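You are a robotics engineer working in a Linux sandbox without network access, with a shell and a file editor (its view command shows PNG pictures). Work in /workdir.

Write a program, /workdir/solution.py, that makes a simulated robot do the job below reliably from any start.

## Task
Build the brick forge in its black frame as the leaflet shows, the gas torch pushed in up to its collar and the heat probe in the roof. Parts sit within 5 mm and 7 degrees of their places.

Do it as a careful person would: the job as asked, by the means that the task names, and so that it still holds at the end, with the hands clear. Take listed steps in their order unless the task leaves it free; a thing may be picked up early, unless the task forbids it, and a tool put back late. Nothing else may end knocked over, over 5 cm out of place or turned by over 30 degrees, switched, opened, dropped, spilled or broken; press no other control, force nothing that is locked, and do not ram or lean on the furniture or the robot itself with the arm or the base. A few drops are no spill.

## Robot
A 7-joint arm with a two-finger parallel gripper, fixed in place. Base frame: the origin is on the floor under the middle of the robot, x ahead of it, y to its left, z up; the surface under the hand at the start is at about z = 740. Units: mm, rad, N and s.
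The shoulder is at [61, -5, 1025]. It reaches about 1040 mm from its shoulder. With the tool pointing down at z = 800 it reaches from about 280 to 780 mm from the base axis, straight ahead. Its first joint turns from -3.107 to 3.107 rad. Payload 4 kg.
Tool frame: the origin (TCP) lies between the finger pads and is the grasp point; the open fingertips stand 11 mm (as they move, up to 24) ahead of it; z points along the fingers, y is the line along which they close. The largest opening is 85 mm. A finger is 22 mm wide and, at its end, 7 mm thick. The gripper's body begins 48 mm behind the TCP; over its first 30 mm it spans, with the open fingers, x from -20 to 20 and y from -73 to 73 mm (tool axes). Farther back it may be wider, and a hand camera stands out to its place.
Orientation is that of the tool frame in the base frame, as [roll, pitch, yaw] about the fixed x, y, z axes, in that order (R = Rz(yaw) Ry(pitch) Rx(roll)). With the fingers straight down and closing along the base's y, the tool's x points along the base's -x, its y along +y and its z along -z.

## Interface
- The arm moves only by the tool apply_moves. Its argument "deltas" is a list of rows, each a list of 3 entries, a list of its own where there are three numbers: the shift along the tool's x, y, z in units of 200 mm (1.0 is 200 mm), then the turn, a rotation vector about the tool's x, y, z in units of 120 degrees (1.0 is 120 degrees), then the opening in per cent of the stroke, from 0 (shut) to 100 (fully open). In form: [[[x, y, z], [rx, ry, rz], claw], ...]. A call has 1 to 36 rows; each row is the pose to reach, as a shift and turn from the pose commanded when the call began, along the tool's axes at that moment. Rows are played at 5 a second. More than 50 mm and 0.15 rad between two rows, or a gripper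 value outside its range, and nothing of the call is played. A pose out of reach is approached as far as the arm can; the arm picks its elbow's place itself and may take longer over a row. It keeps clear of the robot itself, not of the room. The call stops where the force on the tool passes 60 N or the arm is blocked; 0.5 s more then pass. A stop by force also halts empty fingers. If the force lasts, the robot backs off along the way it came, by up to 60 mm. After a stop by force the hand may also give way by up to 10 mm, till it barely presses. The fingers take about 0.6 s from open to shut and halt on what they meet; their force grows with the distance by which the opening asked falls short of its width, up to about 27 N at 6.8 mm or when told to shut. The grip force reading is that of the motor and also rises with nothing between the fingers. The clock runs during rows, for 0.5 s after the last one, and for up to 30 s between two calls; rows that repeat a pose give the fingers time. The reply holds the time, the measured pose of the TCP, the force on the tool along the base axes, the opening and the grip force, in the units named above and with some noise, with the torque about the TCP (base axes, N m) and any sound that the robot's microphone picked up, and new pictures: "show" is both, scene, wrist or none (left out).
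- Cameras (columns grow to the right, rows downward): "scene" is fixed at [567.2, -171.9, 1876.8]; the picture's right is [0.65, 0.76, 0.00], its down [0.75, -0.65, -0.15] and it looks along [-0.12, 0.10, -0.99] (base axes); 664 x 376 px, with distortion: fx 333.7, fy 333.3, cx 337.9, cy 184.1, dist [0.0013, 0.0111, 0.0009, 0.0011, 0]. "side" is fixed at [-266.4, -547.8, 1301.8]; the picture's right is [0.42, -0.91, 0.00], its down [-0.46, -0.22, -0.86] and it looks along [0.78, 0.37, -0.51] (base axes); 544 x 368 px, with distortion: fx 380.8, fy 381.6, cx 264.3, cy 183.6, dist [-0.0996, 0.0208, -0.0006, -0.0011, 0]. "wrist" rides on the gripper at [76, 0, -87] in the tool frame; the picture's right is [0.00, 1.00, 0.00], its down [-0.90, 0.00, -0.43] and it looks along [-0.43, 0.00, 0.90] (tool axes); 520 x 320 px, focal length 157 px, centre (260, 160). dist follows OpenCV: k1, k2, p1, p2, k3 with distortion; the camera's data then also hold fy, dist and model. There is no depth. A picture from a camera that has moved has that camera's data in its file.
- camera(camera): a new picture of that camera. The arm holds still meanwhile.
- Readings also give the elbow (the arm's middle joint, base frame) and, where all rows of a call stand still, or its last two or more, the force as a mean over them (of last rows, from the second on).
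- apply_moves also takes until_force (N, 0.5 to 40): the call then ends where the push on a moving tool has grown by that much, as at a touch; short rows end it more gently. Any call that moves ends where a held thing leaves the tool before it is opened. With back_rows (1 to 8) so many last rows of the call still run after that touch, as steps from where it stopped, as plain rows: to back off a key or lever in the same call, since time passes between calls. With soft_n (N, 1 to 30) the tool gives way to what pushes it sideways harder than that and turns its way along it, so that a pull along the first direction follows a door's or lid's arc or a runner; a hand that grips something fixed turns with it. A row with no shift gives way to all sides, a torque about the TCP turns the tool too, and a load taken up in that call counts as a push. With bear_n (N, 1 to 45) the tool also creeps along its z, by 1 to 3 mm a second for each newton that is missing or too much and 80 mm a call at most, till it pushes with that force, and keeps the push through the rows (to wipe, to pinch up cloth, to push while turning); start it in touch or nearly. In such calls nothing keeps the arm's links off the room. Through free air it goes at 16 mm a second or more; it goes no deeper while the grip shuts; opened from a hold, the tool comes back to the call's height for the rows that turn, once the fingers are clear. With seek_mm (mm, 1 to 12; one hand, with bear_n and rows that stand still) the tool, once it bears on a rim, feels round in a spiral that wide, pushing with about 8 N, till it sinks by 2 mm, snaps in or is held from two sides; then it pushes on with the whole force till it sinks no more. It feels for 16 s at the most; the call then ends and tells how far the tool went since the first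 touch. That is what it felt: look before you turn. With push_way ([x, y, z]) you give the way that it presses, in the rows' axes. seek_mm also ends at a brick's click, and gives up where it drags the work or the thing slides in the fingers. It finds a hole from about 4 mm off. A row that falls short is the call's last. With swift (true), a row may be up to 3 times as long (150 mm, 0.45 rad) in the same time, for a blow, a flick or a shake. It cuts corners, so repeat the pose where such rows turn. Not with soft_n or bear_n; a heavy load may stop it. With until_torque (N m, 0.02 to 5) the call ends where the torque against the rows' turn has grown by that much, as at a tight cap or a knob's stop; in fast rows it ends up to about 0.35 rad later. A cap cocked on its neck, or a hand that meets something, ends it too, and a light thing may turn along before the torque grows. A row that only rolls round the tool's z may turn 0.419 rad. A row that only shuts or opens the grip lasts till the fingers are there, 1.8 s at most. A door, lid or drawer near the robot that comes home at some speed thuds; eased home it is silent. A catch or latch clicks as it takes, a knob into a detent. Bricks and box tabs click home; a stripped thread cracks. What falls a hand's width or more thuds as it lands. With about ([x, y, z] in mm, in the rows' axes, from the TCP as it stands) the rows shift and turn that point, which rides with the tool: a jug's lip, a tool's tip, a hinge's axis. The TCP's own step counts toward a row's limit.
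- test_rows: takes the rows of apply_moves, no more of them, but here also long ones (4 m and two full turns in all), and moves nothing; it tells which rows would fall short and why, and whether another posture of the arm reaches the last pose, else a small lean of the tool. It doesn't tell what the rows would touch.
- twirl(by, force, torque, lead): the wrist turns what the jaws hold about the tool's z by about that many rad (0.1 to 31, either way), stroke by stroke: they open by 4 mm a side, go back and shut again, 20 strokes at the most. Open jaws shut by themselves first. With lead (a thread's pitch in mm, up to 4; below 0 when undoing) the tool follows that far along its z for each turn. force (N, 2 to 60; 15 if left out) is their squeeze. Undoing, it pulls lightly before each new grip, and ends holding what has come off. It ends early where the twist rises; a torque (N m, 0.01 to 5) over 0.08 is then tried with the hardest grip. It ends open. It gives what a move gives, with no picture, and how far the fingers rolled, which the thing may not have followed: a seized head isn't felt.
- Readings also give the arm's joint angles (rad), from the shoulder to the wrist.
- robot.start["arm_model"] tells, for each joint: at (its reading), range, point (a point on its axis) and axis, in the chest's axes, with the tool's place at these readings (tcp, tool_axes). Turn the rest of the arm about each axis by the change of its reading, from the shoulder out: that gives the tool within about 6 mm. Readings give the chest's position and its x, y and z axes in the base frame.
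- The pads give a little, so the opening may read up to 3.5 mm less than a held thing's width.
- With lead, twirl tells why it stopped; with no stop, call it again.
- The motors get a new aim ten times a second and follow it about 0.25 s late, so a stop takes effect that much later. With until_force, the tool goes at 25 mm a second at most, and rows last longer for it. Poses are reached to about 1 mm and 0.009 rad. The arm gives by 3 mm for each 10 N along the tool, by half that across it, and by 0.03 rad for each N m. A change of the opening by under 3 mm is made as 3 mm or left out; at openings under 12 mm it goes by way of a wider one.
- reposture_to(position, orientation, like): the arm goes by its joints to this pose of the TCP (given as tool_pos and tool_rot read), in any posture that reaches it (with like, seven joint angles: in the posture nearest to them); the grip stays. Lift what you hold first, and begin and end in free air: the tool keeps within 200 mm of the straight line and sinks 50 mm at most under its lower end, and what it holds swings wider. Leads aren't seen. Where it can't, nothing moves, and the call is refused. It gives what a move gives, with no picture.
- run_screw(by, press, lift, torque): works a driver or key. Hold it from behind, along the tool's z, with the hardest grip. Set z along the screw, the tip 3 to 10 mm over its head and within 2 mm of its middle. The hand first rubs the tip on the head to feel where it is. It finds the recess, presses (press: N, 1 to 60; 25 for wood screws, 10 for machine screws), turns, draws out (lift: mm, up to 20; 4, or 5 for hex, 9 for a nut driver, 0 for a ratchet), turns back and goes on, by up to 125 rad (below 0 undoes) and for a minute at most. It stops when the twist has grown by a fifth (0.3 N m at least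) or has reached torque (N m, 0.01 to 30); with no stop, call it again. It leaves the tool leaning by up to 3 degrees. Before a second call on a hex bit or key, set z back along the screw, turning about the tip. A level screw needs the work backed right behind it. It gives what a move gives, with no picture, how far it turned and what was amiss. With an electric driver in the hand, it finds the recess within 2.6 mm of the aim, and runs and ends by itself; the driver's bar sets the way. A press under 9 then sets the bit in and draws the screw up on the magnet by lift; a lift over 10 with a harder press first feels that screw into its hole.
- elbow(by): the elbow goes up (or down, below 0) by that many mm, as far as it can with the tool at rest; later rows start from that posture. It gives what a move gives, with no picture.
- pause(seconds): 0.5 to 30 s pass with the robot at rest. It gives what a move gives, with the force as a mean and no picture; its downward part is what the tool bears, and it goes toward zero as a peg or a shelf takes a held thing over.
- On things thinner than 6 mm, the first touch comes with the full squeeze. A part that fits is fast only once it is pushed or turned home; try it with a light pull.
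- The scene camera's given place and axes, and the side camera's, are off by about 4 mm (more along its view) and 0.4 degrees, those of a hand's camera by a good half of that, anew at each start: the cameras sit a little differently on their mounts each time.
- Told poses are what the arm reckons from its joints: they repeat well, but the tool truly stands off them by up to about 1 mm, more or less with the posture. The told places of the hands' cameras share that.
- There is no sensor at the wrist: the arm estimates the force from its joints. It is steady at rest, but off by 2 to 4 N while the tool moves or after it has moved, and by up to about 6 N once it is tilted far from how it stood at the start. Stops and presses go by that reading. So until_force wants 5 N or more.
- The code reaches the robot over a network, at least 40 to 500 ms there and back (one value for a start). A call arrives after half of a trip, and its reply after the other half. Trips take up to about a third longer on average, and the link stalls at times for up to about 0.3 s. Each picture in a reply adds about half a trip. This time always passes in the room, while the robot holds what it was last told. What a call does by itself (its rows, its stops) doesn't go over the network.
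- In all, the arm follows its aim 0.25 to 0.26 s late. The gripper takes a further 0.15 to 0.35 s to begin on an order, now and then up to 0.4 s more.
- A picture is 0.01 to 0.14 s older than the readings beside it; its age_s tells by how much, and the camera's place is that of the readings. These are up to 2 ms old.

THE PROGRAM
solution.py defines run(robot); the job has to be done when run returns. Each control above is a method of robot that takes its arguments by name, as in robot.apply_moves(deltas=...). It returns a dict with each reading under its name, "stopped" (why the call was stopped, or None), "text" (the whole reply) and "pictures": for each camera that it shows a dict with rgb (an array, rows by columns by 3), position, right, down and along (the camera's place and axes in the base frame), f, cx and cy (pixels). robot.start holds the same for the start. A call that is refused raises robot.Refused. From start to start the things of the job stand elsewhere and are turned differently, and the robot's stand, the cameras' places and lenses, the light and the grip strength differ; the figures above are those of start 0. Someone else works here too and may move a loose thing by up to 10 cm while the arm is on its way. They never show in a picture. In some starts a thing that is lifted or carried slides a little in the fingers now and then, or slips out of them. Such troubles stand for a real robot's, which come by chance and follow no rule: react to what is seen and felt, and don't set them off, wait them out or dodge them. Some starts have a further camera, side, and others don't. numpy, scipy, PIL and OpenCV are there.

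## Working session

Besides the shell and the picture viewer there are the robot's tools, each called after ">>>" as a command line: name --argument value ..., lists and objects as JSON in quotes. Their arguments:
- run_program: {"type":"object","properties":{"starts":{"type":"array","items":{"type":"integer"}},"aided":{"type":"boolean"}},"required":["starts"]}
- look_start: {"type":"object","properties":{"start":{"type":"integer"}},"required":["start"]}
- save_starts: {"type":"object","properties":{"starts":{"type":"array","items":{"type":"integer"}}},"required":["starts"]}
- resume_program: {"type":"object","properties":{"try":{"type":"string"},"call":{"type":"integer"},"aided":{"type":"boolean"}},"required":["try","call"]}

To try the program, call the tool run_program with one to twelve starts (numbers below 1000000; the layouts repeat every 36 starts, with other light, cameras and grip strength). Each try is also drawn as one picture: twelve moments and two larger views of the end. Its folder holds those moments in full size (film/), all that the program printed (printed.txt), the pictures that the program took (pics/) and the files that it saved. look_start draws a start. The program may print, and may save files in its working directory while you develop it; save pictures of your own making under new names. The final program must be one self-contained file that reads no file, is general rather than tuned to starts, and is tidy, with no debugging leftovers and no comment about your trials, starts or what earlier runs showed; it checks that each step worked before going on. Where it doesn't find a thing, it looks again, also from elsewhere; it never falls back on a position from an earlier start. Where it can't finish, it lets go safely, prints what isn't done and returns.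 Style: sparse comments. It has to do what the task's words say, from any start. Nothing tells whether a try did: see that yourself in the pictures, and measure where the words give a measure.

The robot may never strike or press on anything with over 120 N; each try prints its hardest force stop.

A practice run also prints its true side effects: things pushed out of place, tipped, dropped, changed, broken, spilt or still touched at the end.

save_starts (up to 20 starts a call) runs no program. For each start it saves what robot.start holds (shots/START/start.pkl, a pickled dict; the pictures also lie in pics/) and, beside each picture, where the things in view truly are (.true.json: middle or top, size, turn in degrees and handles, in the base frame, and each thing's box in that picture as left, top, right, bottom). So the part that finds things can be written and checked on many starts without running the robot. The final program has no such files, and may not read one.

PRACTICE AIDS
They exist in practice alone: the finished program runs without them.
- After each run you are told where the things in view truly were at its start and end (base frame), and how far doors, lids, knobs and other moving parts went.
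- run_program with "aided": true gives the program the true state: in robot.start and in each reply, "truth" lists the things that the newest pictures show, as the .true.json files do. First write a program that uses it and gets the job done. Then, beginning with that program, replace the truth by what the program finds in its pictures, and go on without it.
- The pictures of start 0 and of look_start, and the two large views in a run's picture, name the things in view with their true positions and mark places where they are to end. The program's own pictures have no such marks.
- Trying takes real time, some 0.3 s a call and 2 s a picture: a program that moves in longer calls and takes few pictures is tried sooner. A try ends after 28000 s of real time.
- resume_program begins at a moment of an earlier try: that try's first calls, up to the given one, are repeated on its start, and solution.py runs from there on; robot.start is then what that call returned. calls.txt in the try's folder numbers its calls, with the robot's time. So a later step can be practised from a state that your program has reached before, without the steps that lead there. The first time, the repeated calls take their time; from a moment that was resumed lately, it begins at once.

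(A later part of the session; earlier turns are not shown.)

```bash
cd /workdir; cat src/h_job.py
```

```text
# ---------------------------------------------------------------- the job

# Camera places over the table: share of its span as seen from the shoulder, distance, and the tool's outward lean.
ROUND = ((0.15, 520, 0.42), (0.5, 520, 0.42), (0.85, 520, 0.42), (0.7, 460, 0.03), (0.3, 460, 0.03))
OTHER_ROUND = ((0.05, 450, 0.2), (0.3, 620, 0.35), (0.5, 400, 0.05), (0.7, 620, 0.35), (0.95, 450, 0.2))


class Job:
    def __init__(self, robot):
        self.arm = Arm(robot)
        self.kin = self.arm.kin
        self.world = self.span = self.home = self.held = self.grip = self.G = self.width = None
        self.stands, self.harmless, self.cleared = [], [], False

    # -------- looking

    def table_span(self):
        """The bearings from the shoulder between which the scene camera shows the table."""
        view = View(self.arm.robot.start["pictures"]["scene"], Camera())
        a, r = np.meshgrid(np.linspace(-1.9, 1.9, 190), np.linspace(450, 750, 30))
        P = np.dstack([r * np.cos(a), r * np.sin(a), 0 * r]) + [*self.kin.shoulder[:2], TABLE]
        view.camera.learn_table([view], P)
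        tone, ok = view.sample(view.tone, P)
        return np.percentile(a[ok & view.camera.is_table(tone)], [3, 97])

    def look_round(self, places):
        poses = []
        for share, far, lean in places:
            out = heading(np.interp(share, (0, 1), self.span))
            eye = far * out + [*self.kin.shoulder[:2], TABLE + 400]
            poses.append(self.arm.aimed(eye, np.tan(lean) * out - EZ, out))
        if self.home is None:
            self.home = poses[0]
            self.arm.reposture(self.home)
        views = []
        for T in poses if apart(self.arm.aim, poses[0])[0] < apart(self.arm.aim, poses[-1])[0] else poses[::-1]:
            if self.world is None:
                self.arm.play(self.kin.sweep(self.arm.aim, T), 85)
            else:
                self.travel(T, 85)
            views.append(self.arm.look())
        return views

    def first_survey(self):
        self.span = self.table_span()
        views = self.look_round(ROUND)
        self.arm.camera.learn_table(views, grid(flat(*heading(self.span.mean())[:2] * 550, 0), (300, 300))[::3, ::3])
        for again in (True, False):
            table, half = find_table(views)
            finder = Finder(views, table, half, [])
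            leaflet = finder.fixture(LEAFLET, Boxes([7, 0, 0], [7, 210, 5]), 3, turns=(-0.5, 0.5), colour="steel")
            frame = finder.fixture(FRAME, FRAME.boxes, 8, turns=(0, 2 * np.pi))
            if frame or not again:
                break
            views += self.look_round(OTHER_ROUND)
        if not frame:
            raise Trouble("the frame is not in sight")
        large = [frame] + [t for shape in (WALL, CROWN, ROOF, HEARTH) for t in finder.bricks(shape, 1, 0.5)]
        fit(large, [STANDING] * len(large), views, finder.known, (3, 2, 2, 1.5), calibrate=True)
        self.world = World(self.kin, table, half)
        self.world.frame, self.world.loose = frame, large[1:]
        self.world.fixed = self.stands = [leaflet] if leaflet else []
        self.take_stock(views)
        views += self.measure_frame(views)
        if not self.take_stock(views):
            self.take_stock(views + self.look_round(OTHER_ROUND))

    def measure_frame(self, views):
        """Close views with the hand turned three ways tell the frame's place and the camera's own."""
        world, close = self.world, []
        middle = apply(world.frame.T, (-20, -30, 0))
        for turn in (-1.8, 0, 1.8):
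            x = heading(azimuth(middle - self.kin.shoulder) + turn)
            T = self.arm.aimed(middle + 45 * x + 255 * EZ, -EZ, x)
            if world.reachable([T]):
                self.travel(T)
                close.append(self.arm.look())
        still = [t for t in world.loose if not t.shape.is_round]
        fit([world.frame] + still, [STANDING] * (1 + len(still)), views + close, world.things,
            (3, 2, 1.5, 1.5, 1.2), calibrate=True)
        return close

    def take_stock(self, views):
        """Keeps the loose parts that the views show where they were and seeks the rest; tells whether all are found."""
        world = self.world
        kept = [t for t in world.loose if stays(t, views, world.things)]
        finder = Finder(views, world.table, world.half, world.forge + self.stands + kept)
        for step in world.undone[:1]:
            if step.shape.is_round and finder.missing(step.shape):
                way = step.way(world, step.goals(world)[0])
                finder.best_of([Thing(step.shape, T) for T in through(way[1], way[2:], 9)])
        for shape in PARTS:
            if not shape.is_round:
                finder.bricks(shape, sure=0.7)
        if not any(t.shape is HOLDER for t in self.stands):
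            self.stands += filter(None, [finder.fixture(HOLDER, HOLDER.boxes.pick([0]), 69, (10, 35))])
        for shape in sorted(PARTS, key=lambda s: not s.is_round):
            while finder.missing(shape) and finder.anywhere(shape):
                pass
        world.loose = [t for t in finder.known if t.shape in PARTS and t not in world.forge]
        if not any(t.shape is CRADLE for t in self.stands):
            self.stands += filter(None, [finder.cradle(next((t for t in world.loose if t.shape is TORCH), None))])
        world.fixed, self.cleared = self.stands + finder.leftovers(), False
        for thing in world.loose:
            note_holes(thing, views, world.things)
        return not any(finder.missing(shape) for shape in PARTS)

    def check_placed(self, views):
        """Counts those placed parts as loose again that the views show out of their places."""
        world = self.world
        for step, thing in reversed(list(world.placed.items())):
            good, total = edge_count(thing, views, world.things)
            covered = world.covering(step)
            if total < (200 if covered else 60):
                continue
            others, best = [t for t in world.things if t is not thing], thing
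            for tie in (spread((6, 6, 0.3), (0.003, 0.003, 0.06)), FREE):
                twin = Thing(step.shape, best.T)
                fit([twin], [tie], views, others, (4, 3, 2, 1.5, 1.5))
                better = edge_count(twin, views, others)[0]
                if better > good + 0.15 * total + 20:
                    best, good = twin, better
            moved = best is not thing and not step.seated(world, best, 1.0)
            faint = not covered and (good / total < 0.3 or good / total + agreement(best, views, others) < 0.95)
            if moved or not covered:
                thing.T = best.T
            if moved or faint or shows_through(thing, views, others):
                print(f"the {step.name} is out of its place")
                world.unplace(step)

    def survey(self, spot):
        views = self.look_about(spot) + self.look_round(ROUND)
        if np.linalg.norm((spot - self.world.frame.at)[:2]) < 250:
            self.check_placed(views)
        if not self.take_stock(views):
            self.take_stock(views + self.look_round(OTHER_ROUND))

    def look_from(self, eye, target):
        """A view of the target from about the eye's place, if the arm can get there."""
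        out, solid = heading(azimuth(eye - self.kin.shoulder)), self.world.solid()
        for lean, turn in itertools.product((0, 0.3, 0.55), (0, 0.8, -0.8, 1.6, -1.6, 2.4, -2.4)):
            T = self.arm.aimed(eye, np.tan(lean) * out - EZ, rot(EZ * turn) @ out)
            x, y, z = apply(inv(T @ self.arm.lens), target)
            if abs(x) < 1.1 * z and -0.65 * z < y < 0 and self.world.reachable([T]):
                if hand(85).at(T).gap(solid) > 15 and self.world.route(self.arm.aim, T, hand(85), solid):
                    self.travel(T, 85)
                    return [self.arm.look()]
        return []

    def look_about(self, point):
        """Close views of the point from three sides."""
        views = []
        for turn in (-2.0, 0, 2.0):
            x = heading(azimuth(point - self.kin.shoulder) + turn)
            for lean in (0, 0.25, 0.5):
                z = np.tan(lean) * heading(azimuth(point - self.kin.shoulder)) - EZ
                T = self.arm.aimed([*(point + 95 * x)[:2], TABLE + 300], z, x)
                if self.world.reachable([T]) and self.world.route(self.arm.aim, T, hand(85), self.world.solid()):
                    self.travel(T, 85)
                    views.append(self.arm.look())
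                    break
        return views

    def wall_for(self, step, walls):
        """Tells the two walls apart by the hole, looking at their sides if need be."""
        sides = list(itertools.product(sorted(walls, key=lambda t: np.linalg.norm(t.at[:2])), (1, -1)))
        while True:
            unsure, sure = sorted(walls, key=lambda t: t.hole[1])
            if sure.hole[1] > 0.25:
                return sure if (sure.hole[0] > 0.17 * sure.hole[1]) == (step is DRILLED) else unsure
            if not sides:
                raise Trouble("the walls cannot be told apart")
            wall, side = sides.pop(0)
            views = self.look_from(wall.at + 150 * side * wall.T[:3, 1] + 190 * EZ, wall.at)
            note_holes(wall, views, self.world.things)

    def part_for(self, step):
        world = self.world
        parts = [t for t in world.loose if t.shape is step.shape]
        if len(parts) < (sum(s.shape is WALL for s in world.undone) if step.shape is WALL else 1):
            raise Trouble(f"the {step.name} is not in sight")
        if step.shape is WALL and len(parts) == 2:
            return self.wall_for(step, parts)
        return min(parts, key=lambda t: np.linalg.norm(t.at - step.goals(world)[0][:3, 3]))

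    def confirm(self, thing, view):
        """Refines a loose thing's place from a close view, and checks that nothing about it has been moved."""
        world, before = self.world, thing.T
        tie = STANDING if world.bed(thing) else spread((6, 6, 0.7), (0.02, 0.02, 0.1))
        fit([thing], [tie], [view], world.things, (8, 5, 3, 2, 1.5))
        if apart(before, thing.T)[0] > 15 or support(thing, [view], world.things) < 0.55 \
                or agreement(thing, [view], world.things) < 0.6:
            thing.T = before
            raise Trouble(f"the {thing.name} is not where it was")
        note_holes(thing, [view], world.things)
        spots = [p for p in strange_spots(view, thing.at, world)
                 if all(np.linalg.norm(p - q) > 30 for q in self.harmless)]
        self.harmless += spots
        if spots:
            raise Trouble(f"something new lies near the {thing.name}")

    def see_held(self, view):
        """Finds how the held thing has slid or swivelled between the fingers; tells whether it could be made out."""
        pad = apply(view.tool, EZ * (fingertip(self.width) - 10))
        self.held.T = view.tool @ inv(self.G)
        seen = track_held(self.held, facing(pad, view.tool[:3, 1], -EZ), view, self.world.things)
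        self.G = inv(self.held.T) @ view.tool
        return seen

    def see_forge(self, view):
        """The arm's own errors change with its posture, so the forge is placed anew in the present view."""
        tie = spread((0.25, 0.25, 0.1), (1e-4, 1e-4, 0.002))
        fit([self.world.forge], [tie], [view], self.world.things, (2.5, 1.5, 1.2))

    # -------- moving

    def body(self, jaws=0):
        """The hand and what it holds, in the tool frame."""
        if self.held:
            return Boxes.join([hand(round(self.width)), self.held.shape.boxes.at(inv(self.G))])
        return hand(round(max(self.arm.opening, jaws)))

    def travel(self, T, jaws=None):
        rows = self.world.route(self.arm.aim, T, self.body(jaws or 0), self.world.solid(self.held))
        if rows is None:
            raise Trouble("no free way for the arm")
        arrived = self.arm.cruise(rows, jaws)
        self.check_hold()
        if not arrived:
            raise Trouble("the arm was stopped on its way")

    def check_hold(self):
        if self.held and self.arm.opening < self.width - 6:
            thing, self.held = self.held, None
            self.world.loose.remove(thing)
            self.arm.grip(self.width)
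            raise Trouble(f"the {thing.name} has slipped out of the fingers")

    def take(self, thing, grip, step):
        """Picks the thing up; tells whether the grip still served once the thing had been seen from close by."""
        arm = self.arm
        for _ in range(3):
            self.travel(grip.approach[-1], 85)
            self.confirm(thing, arm.look())
            grip = self.world.grip_for(thing, step, near=grip.T) or self.world.grip_for(thing, step, TIGHT, near=grip.T)
            if grip is None:
                return False
            far, angle = apart(arm.aim, grip.approach[-1])
            if far < 30 and angle < 0.15:
                break
        self.travel(grip.approach[-1], grip.opening)
        self.world.failed.append(grip.T)
        arm.follow(grip.approach[-2::-1] + [grip.T], until_force=8)
        if apart(arm.T, grip.T)[0] > 3.2:
            arm.follow([grip.approach[-1]])
            raise Trouble(f"the fingers met something on their way to the {thing.name}")
        arm.grip(0)
        if not -4.5 < arm.opening - grip.width < 3 + 60 * grip.lean:
            arm.grip(grip.opening)
            arm.follow(grip.approach)
            raise Trouble(f"the fingers did not close on the {thing.name}")
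        self.held, self.grip, self.width = thing, grip, grip.width
        self.G = grip.G @ pose(apply(inv(grip.T), arm.T[:3, 3]) * [1, 0, 1])
        first_try = all(apart(T, grip.T)[0] > 40 for T in self.world.failed[:-1])
        if first_try and not grip.lean and not (self.see_held(arm.look()) and apart(self.G, grip.G)[0] < 12):
            self.let_go(grip.approach, grip.opening)
            raise Trouble(f"the {thing.name} is not between the fingers as it should be")
        self.world.failed.pop()
        arm.follow(grip.lift)
        self.check_hold()
        self.see_held(arm.look())
        return True

    def let_go(self, out, opening=None):
        self.held = None
        self.arm.grip(opening or self.width + RELEASE)
        self.arm.follow(out)

    def set_aside(self, away=NOTHING):
        """Sets the held thing on the table. One that has swivelled too far is swivelled back by its touch."""
        thing, arm, world = self.held, self.arm, self.world
        for G, avoid in itertools.product((self.G, self.grip.G), (away, NOTHING)):
            place = world.parking(thing, G, self.width, avoid)
            if place:
                break
        else:
            raise Trouble(f"no room to set the {thing.name} down")
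        goal, out = place
        upright = G is self.G
        self.travel(world.raised(goal @ G, self.body(), OVERHEAD + 4))
        seen = self.see_held(arm.look())
        T = goal @ (self.G if upright else G)
        if seen and upright:
            arm.follow([shifted(T, 30 * EZ)])
        arm.follow([shifted(T, -(1.5 if seen else 10) * EZ)], until_force=6)
        self.check_hold()
        thing.T = goal
        self.let_go([shifted(P, arm.aim[:3, 3] - out[0][:3, 3]) for P in out[1:]])

    def seat(self, step):
        """Brings the held part to its place and lets go; tells whether the way it is held allowed that."""
        world, arm, thing = self.world, self.arm, self.held
        plan = world.seating(step, self.G, self.width, world.solid(thing), -1.0)
        if plan is None:
            return False
        goal, axes = plan[1], world.frame.T[:3, :3]
        way = step.way(world, goal @ self.G)
        self.travel(way[0])
        for nudge in step.nudges:
            if arm.follow(way[1:2], until_force=9):
                arm.reckon()
            self.check_hold()
            view = arm.look()
            seen = self.see_held(view)
            self.see_forge(view)
            goal = step.nearest(world, goal)
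            T = shifted(goal @ self.G, axes @ nudge)
            plan = seen and world.put(step.way(world, T), self.width, world.solid(thing), -1.0)
            if not plan:
                break
            way = step.way(world, T)
            arm.follow(way[1:] + [shifted(way[-1], 1.2 * axes @ step.inward)], until_force=9)
            self.check_hold()
            self.see_held(arm.look())
            if step.seated(world, thing):
                thing.T = goal
                self.let_go(plan[1])
                return True
            detours = [apart(a, arm.T)[0] + apart(b, arm.T)[0] - apart(a, b)[0] for a, b in zip(way, way[1:])]
            if arm.follow(way[max(np.argmin(detours), 1):0:-1], until_force=15):
                arm.reckon()
        arm.follow(way[:1])
        if plan:
            raise Trouble(f"the {step.name} does not go into its place")
        return False

    def see_placed(self, step, thing):
        world, view = self.world, self.arm.look()
        fit([thing], [spread((2, 2, 0.5), (0.01, 0.01, 0.03))], [view], world.things, (4, 3, 2, 1.5))
        if support(thing, [view], world.things) < 0.45 or shows_through(thing, [view], world.things):
            raise Trouble(f"the {step.name} is not seen in its place")

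    def shove(self, push):
        arm = self.arm
        self.travel(push.down[0], 85)
        self.confirm(push.thing, arm.look())
        arm.grip(0)
        if arm.follow(push.down[1:], until_force=8):
            arm.follow([push.end], until_force=12)
        arm.follow([shifted(T, arm.aim[:3, 3] - push.end[:3, 3]) for T in push.up])
        self.survey(arm.aim[:3, 3])

    def carry_out(self, move):
        if isinstance(move, Push):
            self.shove(move)
        elif self.take(move.thing, move.grip, move.step):
            if move.step and self.seat(move.step):
                self.see_placed(move.step, move.thing)
            else:
                self.set_aside(move.away)

    def clear_hand(self):
        """Lifts the hand, brings the arm back into its usual posture and sets down what is held."""
        arm = self.arm
        arm.follow(self.world.rise(arm.aim, EZ, self.body()), until_force=15)
        if not arm.in_posture:
            arm.follow([self.world.raised(arm.aim, self.body(), 270)])
            arm.reposture(self.home)
        self.check_hold()
        if self.held:
            self.set_aside()

    def advance(self, step):
        """Makes one move toward the step's end, or counts it as done if its part is in place."""
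        world, part, move = self.world, self.part_for(step), None
        if not step.seated(world, part, 0.5):
            moves = () if self.cleared else (world.aside(t, NOTHING) for t in world.walled_in(part))
            move = next(filter(None, moves), None)
            self.cleared = move is None
            move = move or world.next_move(step, part)
        if move:
            self.carry_out(move)
        elif step.seated(world, part, 2.5):
            world.loose.remove(part)
            world.placed[step] = part
        else:
            raise Trouble(f"the {step.name} cannot be reached")

    def build(self):
        self.first_survey()
        world, troubled = self.world, False
        moves, troubles = collections.Counter(), collections.Counter()
        while world.undone:
            step = world.undone[0]
            moves[step] += 1
            if moves[step] > 30 or max(troubles.values(), default=0) > 6:
                raise Trouble(f"the {step.name} could not be placed")
            try:
                if troubled:
                    spot = self.arm.aim[:3, 3]
                    self.clear_hand()
                    self.survey(spot)
                    troubled = False
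                self.advance(world.undone[0])
                if not world.undone:
                    self.check_placed(self.look_about(world.frame.at))
            except Trouble as trouble:
                print(f"{step.name}: {trouble}")
                troubles[step, str(trouble)] += 1
                troubled = True

    def withdraw(self):
        """Leaves the hand empty and clear of everything."""
        if self.held:
            try:
                self.clear_hand()
            except Trouble:
                if self.held:
                    self.arm.follow([shifted(self.arm.aim, (TABLE - self.arm.aim[2, 3]) * EZ)], until_force=6)
                    self.let_go([shifted(self.arm.aim, 100 * EZ)])
        if self.world:
            self.travel(self.world.raised(self.arm.aim, self.body(), 280, 480))


def run(robot):
    job = Job(robot)
    for part in (job.build, job.withdraw):
        try:
            part()
        except (Trouble, robot.Refused) as trouble:
            print(f"stopped: {trouble}")
    undone = [step.name for step in (job.world.undone if job.world else STEPS)]
    print("not done: " + ", ".join(undone) if undone else "the forge is built")
```

```bash
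cd /workdir; cat src/e_detect.py
```

```text
# ---------------------------------------------------------------- finding things

CELL = 3.0
CUBE = np.array(list(itertools.product((-1, 0, 1), repeat=3)))


def grid(T, half):
    x, y = np.meshgrid(*(np.arange(-int(h / CELL), int(h / CELL) + 1) * CELL for h in half), indexing="ij")
    return apply(T, np.dstack([x, y, 0 * x]))


def face_points(half):
    """Points spread over the faces of a box, their normals, and the share of its surface that each stands for."""
    rows = []
    for k, sign in itertools.product(range(3), (-1, 1)):
        counts = [1 if j == k else 3 + int(h / 30) for j, h in enumerate(half)]
        for p in itertools.product(*((2 * np.arange(n) + 1.0) / n - 1 for n in counts)):
            normal = np.eye(3)[k] * sign
            rows.append([*(p + normal) * half, *normal, 1 / half[k] / np.prod(counts)])
    rows = np.array(rows)
    return rows[:, :3], rows[:, 3:6], rows[:, 6] / rows[:, 6].sum()


def find_table(views):
    """The table top's pose, x away from the robot, and its half sizes."""
    P = grid(flat(300, 0, 0), (900, 1200))[::2, ::2]
    votes = sum(ok * (v - 0.3) for v, ok in (view.sample(view.like("table"), P) for view in views))
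    mask = cv2.morphologyEx(np.uint8(votes > 0.2), cv2.MORPH_OPEN, np.ones((3, 3)))
    count, labels, stats, _ = cv2.connectedComponentsWithStats(mask)
    if count < 2:
        raise Trouble("no table in sight")
    area = stats[1:, cv2.CC_STAT_AREA]
    top = P[np.isin(labels, 1 + np.nonzero(area > 0.1 * area.max())[0])]
    centre, size, angle = cv2.minAreaRect(np.float32(top[:, :2]))
    yaw = np.radians(angle) + (size[0] > size[1]) * np.pi / 2
    return flat(*centre, yaw + np.pi * (np.dot(heading(yaw)[:2], centre) < 0)), np.sort(size) / 2


class Finder:
    """Finds things on a patch of the table in several views, leaving out what known things explain."""

    def __init__(self, views, T, half, known):
        self.views, self.T, self.half, self.P = views, T, half, grid(T, half)
        self.known, self.masks, self.pixels = [], [v.open for v in views], {}
        self.taken = np.pad(np.zeros(np.array(self.P.shape[:2]) - 8, bool), 4, constant_values=True)
        for thing in known:
            self.add(thing)

    def add(self, thing):
        self.known.append(thing)
        for k, view in enumerate(self.views):
            rest = view.uncovered(thing.boxes.grown(1.5), self.masks[k])
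            if thing.shape.colour:
                unlike = cv2.dilate(view.like(thing.shape.colour), np.ones((2, 2))) < 0.15
                rest |= self.masks[k] & unlike
            self.masks[k] = rest
        near = np.linalg.norm(self.P[..., :2] - thing.at[:2], axis=2) < 260
        self.taken[near] |= thing.boxes.distance(self.P[near] + 3 * EZ) == 0
        return thing

    def layer(self, k, image, z):
        if (k, z) not in self.pixels:
            uv, within = self.views[k].project(self.P + z * EZ)
            self.pixels[k, z] = np.float32(np.where(within[..., None], uv, -9))
        uv = self.pixels[k, z]
        return cv2.remap(image, uv, None, cv2.INTER_LINEAR), cv2.remap(self.masks[k], uv, None, cv2.INTER_NEAREST) > 0

    def columns(self, colour, top, levels=(), lit=True):
        """From 0 to 1, where the views agree on the colour at the top height and at all lower levels."""
        total = weight = 0
        for k, view in enumerate(self.views):
            value, counts = self.layer(k, view.like(colour, lit), top)
            for z in levels:
                lower, ok = self.layer(k, np.maximum(view.like(colour), 0.6 - view.like("table")), z)
                value = np.where(ok, np.minimum(value, lower), value)
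            w = counts * (1.6 - value)
            total, weight = total + w * value, weight + w
        return np.float32(total / (weight + 0.1))

    def match(self, image, boxes, turns=(0, np.pi), count=1, rim=0.8):
        """The best places for the boxes' footprint on the image, as (score, pose)."""
        reach = np.linalg.norm(boxes.corners()[..., :2], axis=2).max() + 9
        K = grid(np.eye(4), (reach, reach))
        d = boxes.grown(-1.5).distance(K + 2 * EZ).reshape(K.shape[:2])
        inside, ring = np.clip(1 - d / 3, 0, 1), (d > 3) & (d < 10)
        kernel = np.float32(inside / inside.sum() - rim * ring / ring.sum())
        best, angle = np.full(image.shape, -1, np.float32), np.zeros(image.shape)
        for yaw in np.arange(*turns, min(0.13, 5.5 / reach)):
            M = cv2.getRotationMatrix2D((len(K) // 2,) * 2, np.degrees(yaw), 1)
            score = cv2.filter2D(image, -1, cv2.warpAffine(kernel, M, kernel.shape), borderType=cv2.BORDER_CONSTANT)
            angle[score > best] = yaw
            best = np.maximum(best, score)
        found = []
        for _ in range(count):
            i = np.unravel_index(best.argmax(), best.shape)
            found.append((best[i], pose(self.P[i], self.T[:3, :3] @ rot(EZ * angle[i]))))
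            best[np.linalg.norm(self.P - self.P[i], axis=2) < 0.6 * reach] = -1
        return found

    def settle(self, thing, tie=STANDING, reaches=(3, 2, 1.5)):
        fit([thing], [tie], self.views, self.known, reaches)
        return support(thing, self.views, self.known)

    def fixture(self, shape, footprint, top, levels=(), turns=(0, np.pi), colour=None):
        image = self.columns(colour or shape.colour, top, levels, lit=False) * ~self.taken
        score, T = self.match(image, footprint, turns)[0]
        if score < 0.15:
            return None
        thing = Thing(shape, T)
        self.settle(thing, spread((4, 4, 0.02), (1e-4, 1e-4, 0.05)))
        return self.add(thing)

    def candidates(self, shape, rest, count):
        height = 2 * rest[2, 3]
        image = self.columns(shape.colour, height - 1, (2, height / 2)) * ~self.taken
        found = [(score, Thing(shape, T @ rest)) for score, T in self.match(image, shape.boxes.at(rest), count=count)]
        found = [(score, self.settle(thing), thing) for score, thing in found if score > 0.3]
        return [(score + 0.5 * edges, edges, thing) for score, edges, thing in found]

    def missing(self, shape):
        return PARTS[shape] - sum(t.shape is shape for t in self.known)

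    def bricks(self, shape, attitudes=3, sure=0.0):
        """The missing bricks that rest on the table, upright or, with more attitudes, on any face."""
        options, found = [], []
        for rest in shape.rests[:attitudes]:
            if sum(score > 1.0 for score, _, _ in options) < self.missing(shape):
                options += self.candidates(shape, rest, self.missing(shape) + 1)
        for score, edges, thing in sorted(options, key=lambda o: -o[0]):
            if score > 0.78 and edges > sure and self.missing(shape) and self.room_for(thing):
                found.append(self.add(thing))
        return found

    def anywhere(self, shape):
        if not shape.is_round:
            return self.tumbled(shape) or self.bricks(shape)
        return self.turned_part(shape)

    def evidence(self, colour):
        """For each view and pixel: how well a side fits there, how well a top does, and how far known things are."""
        solid, images = Boxes.join(t.boxes for t in self.known), []
        for view, mask in zip(self.views, self.masks):
            like, lit = view.like(colour), view.like(colour, True)
            side, top = np.where(mask, [1.6 * like, 0.7 * lit + 1.1 * like], [like, 0.5 * lit + 0.6 * like]) - 1
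            images.append(np.dstack([side, top, view.depths(solid)]))
        return images

    def weigh(self, images, P):
        """For each view the evidence for a side and a top at the points, and the way to the camera."""
        for view, image in zip(self.views, images):
            values, ok = view.sample(image, P)
            ray = view.T[:3, 3] - P
            far = np.linalg.norm(ray, axis=-1)
            ok &= far < values[..., 2] + 1
            yield values[..., 0] * ok, values[..., 1] * ok, ray / far[..., None]

    def tumbled(self, shape):
        """A brick in any attitude: random steps fit its faces to its colour, from where the views agree on that."""
        images, rng, half = self.evidence(shape.colour), np.random.default_rng(0), shape.boxes.h[0]
        lattice = self.P[::3, ::3, None] + np.arange(5, 190, 3 * CELL)[:, None] * EZ
        votes = sum(np.maximum(side, top) for side, top, _ in self.weigh(images, lattice))
        agreed, centres = ndimage.gaussian_filter(votes, 1.2), []
        for _ in range(3):
            peak = lattice.reshape(-1, 3)[agreed.argmax()]
            agreed[np.linalg.norm(lattice - peak, axis=-1) < 60] = -np.inf
            centres += [peak] * 16
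        Q, N, area = face_points(half)
        c, R = np.array(centres), Rotation.from_quat(rng.normal(size=(len(centres), 4))).as_matrix()
        for size in np.geomspace(1, 0.05, 40):
            d = rng.normal(size=(16, len(c), 6)) * size * (np.arange(16) > 0)[:, None, None]
            turns = Rotation.from_rotvec((d[..., 3:] * 0.006 * (half + 25)).reshape(-1, 3)).as_matrix()
            c, R = c + 13 * d[..., :3], R @ turns.reshape(16, -1, 3, 3)
            P, normals = c[..., None, :] + Q @ R.swapaxes(2, 3), N @ R.swapaxes(2, 3)
            up = np.clip((normals[..., 2] - 0.5) / 0.3, 0, 1)
            scores = sum((side + up * (top - side)) * np.maximum((normals * ray).sum(-1), 0)
                         for side, top, ray in self.weigh(images, P))
            scores = (scores - np.maximum(TABLE - P[..., 2], 0)) @ area
            chains = np.argsort(-scores.max(0))[:int(10 + 50 * size)]
            c, R = (x[scores.argmax(0)[chains], chains] for x in (c, R))
        return self.best_of([Thing(shape, pose(*start)) for start in zip(c, R)])

    def best_of(self, things):
        """Fits each of the guesses to the edges, and gives the best if it is good enough."""
        tries = [(self.settle(t, FREE, (4, 3, 2, 1.5, 1.5)) + 0.3 * agreement(t, self.views, self.known), t)
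                 for t in things]
        score, thing = max((t for t in tries if self.room_for(t[1])), key=lambda t: t[0], default=(0, None))
        return [self.add(thing)] if score > 0.92 else []

    def room_for(self, thing):
        """Whether the thing can lie there: over the table, in nothing else, and not in mid-air."""
        gap = thing.boxes.gap(Boxes.join(t.boxes for t in self.known))
        over = (np.abs(apply(inv(self.T), thing.at)[:2]) < self.half).all()
        return over and gap > -5 and (gap < 5 or thing.boxes.corners()[..., 2].min() < TABLE + 60)

    def marks(self, shape, centres, ways):
        """How well the colours along a turned shape match the views, for each of its centres and ways."""
        total = 0
        for colour, xs, side, weight in shape.marks:
            P = centres[:, None] + ways[:, None] * np.array(xs)[:, None]
            if side:
                beside = side * unit(np.cross(EZ, ways))[:, None]
                P = np.concatenate([P + beside, P - beside], 1)
            seen = [v.sample(v.like(colour), P, mask) for v, mask in zip(self.views, self.masks)]
            value, count = sum((v * ok).sum(1) for v, ok in seen), sum(ok.sum(1) for _, ok in seen)
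            total = total + weight * (value + 0.2 * len(xs)) / (count + 0.5 * len(xs))
        return total

    def turned_part(self, shape):
        """The torch or the probe, in any attitude: first its bright end, then the way it points."""
        colour, xs = shape.marks[0][:2]
        disc = Boxes([0, 0, 0], [11, 11, 9])
        inner = cv2.erode(np.ones(self.taken.shape, np.uint8), np.ones((21, 21)), borderValue=0)
        ends = [(score, T[:3, 3] + z * EZ) for z in (13, 20, 28, 36, 45, 56, 70, 85, 108, 140, 162)
                for score, T in self.match(self.columns(colour, z, lit=False) * inner, disc, (0, 0.1), 4, 1.6)]
        ways = np.array([heading(a) * np.cos(b) + EZ * np.sin(b) for a in np.arange(0, 6.28, 0.07)
                         for b in (*np.arange(-0.6, 0.61, 0.1), -1.0, -1.5)])
        x, r = shape.profile.T
        tries = []
        for _, p in sorted(ends, key=lambda e: -e[0])[:16]:
            centres = p - ways * np.mean(xs)
            above = (centres[:, 2:] + ways[:, 2:] * x - np.sqrt(1 - ways[:, 2:] ** 2) * r).min(1) > TABLE - 7
            if above.any():
                scores = self.marks(shape, centres[above], ways[above])
                way = ways[above][scores.argmax()]
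                T = facing(p - way * np.mean(xs), np.cross(way, np.cross(EZ, way)), way)
                tries.append((scores.max(), Thing(shape, T)))
        tries = [(score + edges, thing) for score, guess in sorted(tries, key=lambda t: -t[0])[:3] if score > 0.45
                 for edges, thing in self.attitudes(guess) if edges > 0.45]
        score, thing = max(tries, key=lambda t: t[0], default=(0, None))
        return [self.add(thing)] if score > 1.15 else []

    def attitudes(self, thing):
        """The turned thing fitted freely, and as it rests on the table, which is likelier where nothing props it."""
        yield self.settle(thing, spread(5.0, 0.1)), thing
        twin = Thing(thing.shape, flat(*thing.at[:2], azimuth(thing.T[:3, 0])) @ thing.shape.rests[0])
        edges = self.settle(twin, spread((5, 5, 0.02), (1e-4, 1e-4, 0.1)), (4, 3, 2, 1.5))
        yield edges + 0.1 * (twin.boxes.gap(Boxes.join(t.boxes for t in self.known)) > 2), twin

    def cradle(self, torch):
        """The torch's stand; a torch that lies level and high beside the frame hides it."""
        if torch and abs(torch.at[2] - TABLE - CRADLED) < 7 and abs(torch.T[2, 0]) < 0.1:
            thing = Thing(CRADLE, flat(*apply(torch.T, 2 * EX)[:2], azimuth(torch.T[:3, 0]) + np.pi / 2))
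            if self.room_for(thing):
                return self.add(thing)
        return self.fixture(CRADLE, CRADLE.boxes, 8)

    def leftovers(self):
        """Whatever else lies on the table, as rough boxes."""
        total = weight = 0
        for k, view in enumerate(self.views):
            for z in (2, 13):
                value, ok = self.layer(k, view.like("table"), z)
                total, weight = total + value * ok, weight + ok
        mask = np.uint8((total < 0.12 * weight) & (weight >= 2) & ~self.taken)
        count, labels = cv2.connectedComponents(cv2.morphologyEx(mask, cv2.MORPH_OPEN, np.ones((8, 8))))
        found = []
        for k in range(1, count):
            centre, size, angle = cv2.minAreaRect(np.float32(self.P[labels == k][:, :2]))
            white = self.columns("steel", 13, lit=False)[labels == k].mean() > 0.4
            height = 70 if white else 36
            shape = Shape("clutter", Boxes([0, 0, height / 2], [size[0] / 2 + 2, size[1] / 2 + 2, height / 2]))
            found.append(Thing(shape, flat(*centre, np.radians(angle))))
        return found


def hole_signs(thing, axis, radius, views, scene):
    """How unlike their surroundings the middles of the two faces across the axis look, times a weight; that weight."""
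    others = Boxes.join(t.boxes for t in scene if t is not thing)
    circle = np.roll([(0, np.cos(a), np.sin(a)) for a in np.arange(12) * np.pi / 6], axis, 1)
    total = np.zeros(2)
    for view in views:
        eye = apply(inv(thing.T), view.T[:3, 3])
        face = np.eye(3)[axis] * np.sign(eye) * thing.shape.boxes.h[0]
        weight = unit(eye - face)[axis] * np.sign(eye[axis]) - 0.1
        P = apply(thing.T, face + np.concatenate([circle * r for r in (0.3 * radius, 0.6 * radius, radius + 9)]))
        tone, ok = view.sample(view.tone, P)
        if weight > 0 and ok.all() and not others.hide(view.T[:3, 3], P).any():
            total += weight * np.array([np.abs(tone[:24] - np.median(tone[24:], 0))[:, :2].sum(1).mean(), 1])
    return total


def note_holes(thing, views, scene):
    """Gathers the signs of a wall's hole, and rolls the square roof brick so that its z axis follows its hole."""
    if thing.shape is WALL:
        thing.hole = thing.hole + hole_signs(thing, 1, 13.5, views, scene)
    elif thing.shape is CROWN:
        x, z = (hole_signs(thing, axis, 6, views, scene) for axis in (0, 2))
        if (x[0] - 0.1 * x[1]) - (z[0] - 0.1 * z[1]) > 0.02:
            thing.T = thing.T @ pose(R=rot(EY * np.pi / 2))


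def shows_through(thing, views, scene):
    """Whether the views show the edges of neighbours that the thing would hide if it were there."""
    others, good, total = [t for t in scene if t is not thing], 0, 0
    for other in (t for t in others if t.shape.colour and np.linalg.norm(t.at - thing.at) < 160):
        screen = Boxes.join(t.boxes for t in others if t is not other).grown(-0.3)
        for view in views:
            P, D, N = view.seen(other, screen)
            hidden = thing.boxes.grown(-4).hide(view.T[:3, 3], P)
            good, total = good + view.on_edges(P[hidden], D[hidden], N[hidden]), total + hidden.sum()
    return good > 0.55 * (total + 15 * len(views))


def stays(thing, views, scene):
    """Whether the views show the thing where it was."""
    twin, others = Thing(thing.shape, thing.T), [t for t in scene if t is not thing]
    fit([twin], [spread(1.0, 0.01)], views, others, (2, 1.5))
    return support(twin, views, others) + 0.3 * agreement(twin, views, others) > 0.88 \
        and not shows_through(twin, views, others)


def agreement(thing, views, scene, credit=0):
    """The share of the thing's inside in sight that has its colours; so many points are taken on credit."""
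    if not thing.shape.is_round:
        marks = [(thing.shape.colour, CUBE * (thing.shape.boxes.h[0] - 4))]
    else:
        marks = [(colour, np.outer(xs, EX)) for colour, xs, side, _ in thing.shape.marks if not side]
    others = Boxes.join(t.boxes for t in scene if t is not thing)
    good = total = credit
    for view, (colour, P) in itertools.product(views, marks):
        P = apply(thing.T, P)
        value, ok = view.sample(np.maximum(view.like(colour), 0.6 - view.like("table")), P)
        ok &= ~others.hide(view.T[:3, 3], P)
        good, total = good + value[ok].sum(), total + ok.sum()
    return good / (total + 0.5)


def track_held(thing, pads, view, scene):
    """Fits a held thing anew; tells whether it could be made out. The pads' x axis points down, z is their normal.

    Sliding down is the likeliest change, swivelling and sliding sideways need more of the picture to speak for them."""
    guess = thing.T

    def trial(down, aside=0, angle=0, play=(0.6, 0.4, 0.03), reaches=()):
        thing.T = pads @ pose((down, aside, 0), rot(EZ * angle)) @ inv(pads) @ guess
        tie = spread((*play[:2], 0.4), (0.005, 0.005, play[2]), pads[:3, :3], pads[:3, 3] - thing.at)
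        fit([thing], [tie], [view], scene, reaches)
        good, total = edge_count(thing, [view], scene)
        D = inv(pads) @ thing.T @ inv(guess) @ pads
        change = np.array([*D[:2, 3], rotvec(D[:3, :3])[2]]) / (1.5, 1.0, 0.04)
        score = (good - 1.5 * (total - good)) / 4 - np.log(1 + change ** 2) @ (0.8, 1.5, 1.5)
        return score, good / (total + 3), thing.T

    slides = sorted(range(-3, 20), key=lambda down: -trial(down)[0])[:2]
    tries = [trial(down, reaches=(3, 2, 1.5, 1.5)) for down in {0, *slides}]
    tries += [trial(slides[0], play=(3, 3, 0.1), reaches=(6, 4, 2, 1.5))]
    half = np.abs(thing.shape.boxes.corners() @ guess[:3, :3].T @ pads[:3, 1]).max()
    sideways = max(np.outer(np.arange(6, half + 9, 1.5), (1, -1)).ravel(), key=lambda aside: trial(0, aside)[0])
    tries += [trial(0, sideways, play=(1, 2, 0.03), reaches=(3, 2, 1.5, 1.5))]
    offsets = ((0, 0), (9, 0), (18, 0), (0, 9), (0, -9), (0, 24), (0, -24))
    for angle, offset in itertools.product((0, 0.15, -0.15, 0.35, -0.35), offsets):
        if max(tries, key=lambda t: t[0])[1] < 0.75:
            tries.append(trial(*offset, angle, (6, 6, 0.2), (12, 8, 5, 3, 2, 1.5)))
    _, share, thing.T = max(tries, key=lambda t: t[0])
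    seen = share > 0.5 and agreement(thing, [view], scene, 3) > (0.5 if thing.shape.is_round else 0.65)
    thing.T = thing.T if seen else guess
    return seen


def strange_spots(view, about, world):
    """Where the view shows, near the point, something on the table that no known thing explains."""
    P = grid(flat(*about[:2], 0), (135, 135))
    mask = view.uncovered(Boxes.join(t.boxes for t in world.things).grown(6), view.open)
    value, ok = view.sample(view.like("table"), P, mask)
    ok &= (np.abs(apply(inv(world.table), P)[..., :2]) < world.half - 20).all(2)
    odd = cv2.morphologyEx(np.uint8(ok & (value < 0.1)), cv2.MORPH_OPEN, np.ones((4, 4)))
    count, labels, stats, _ = cv2.connectedComponentsWithStats(odd)
    return [P[labels == k].mean(0) for k in range(1, count) if stats[k, cv2.CC_STAT_AREA] > 50]
```

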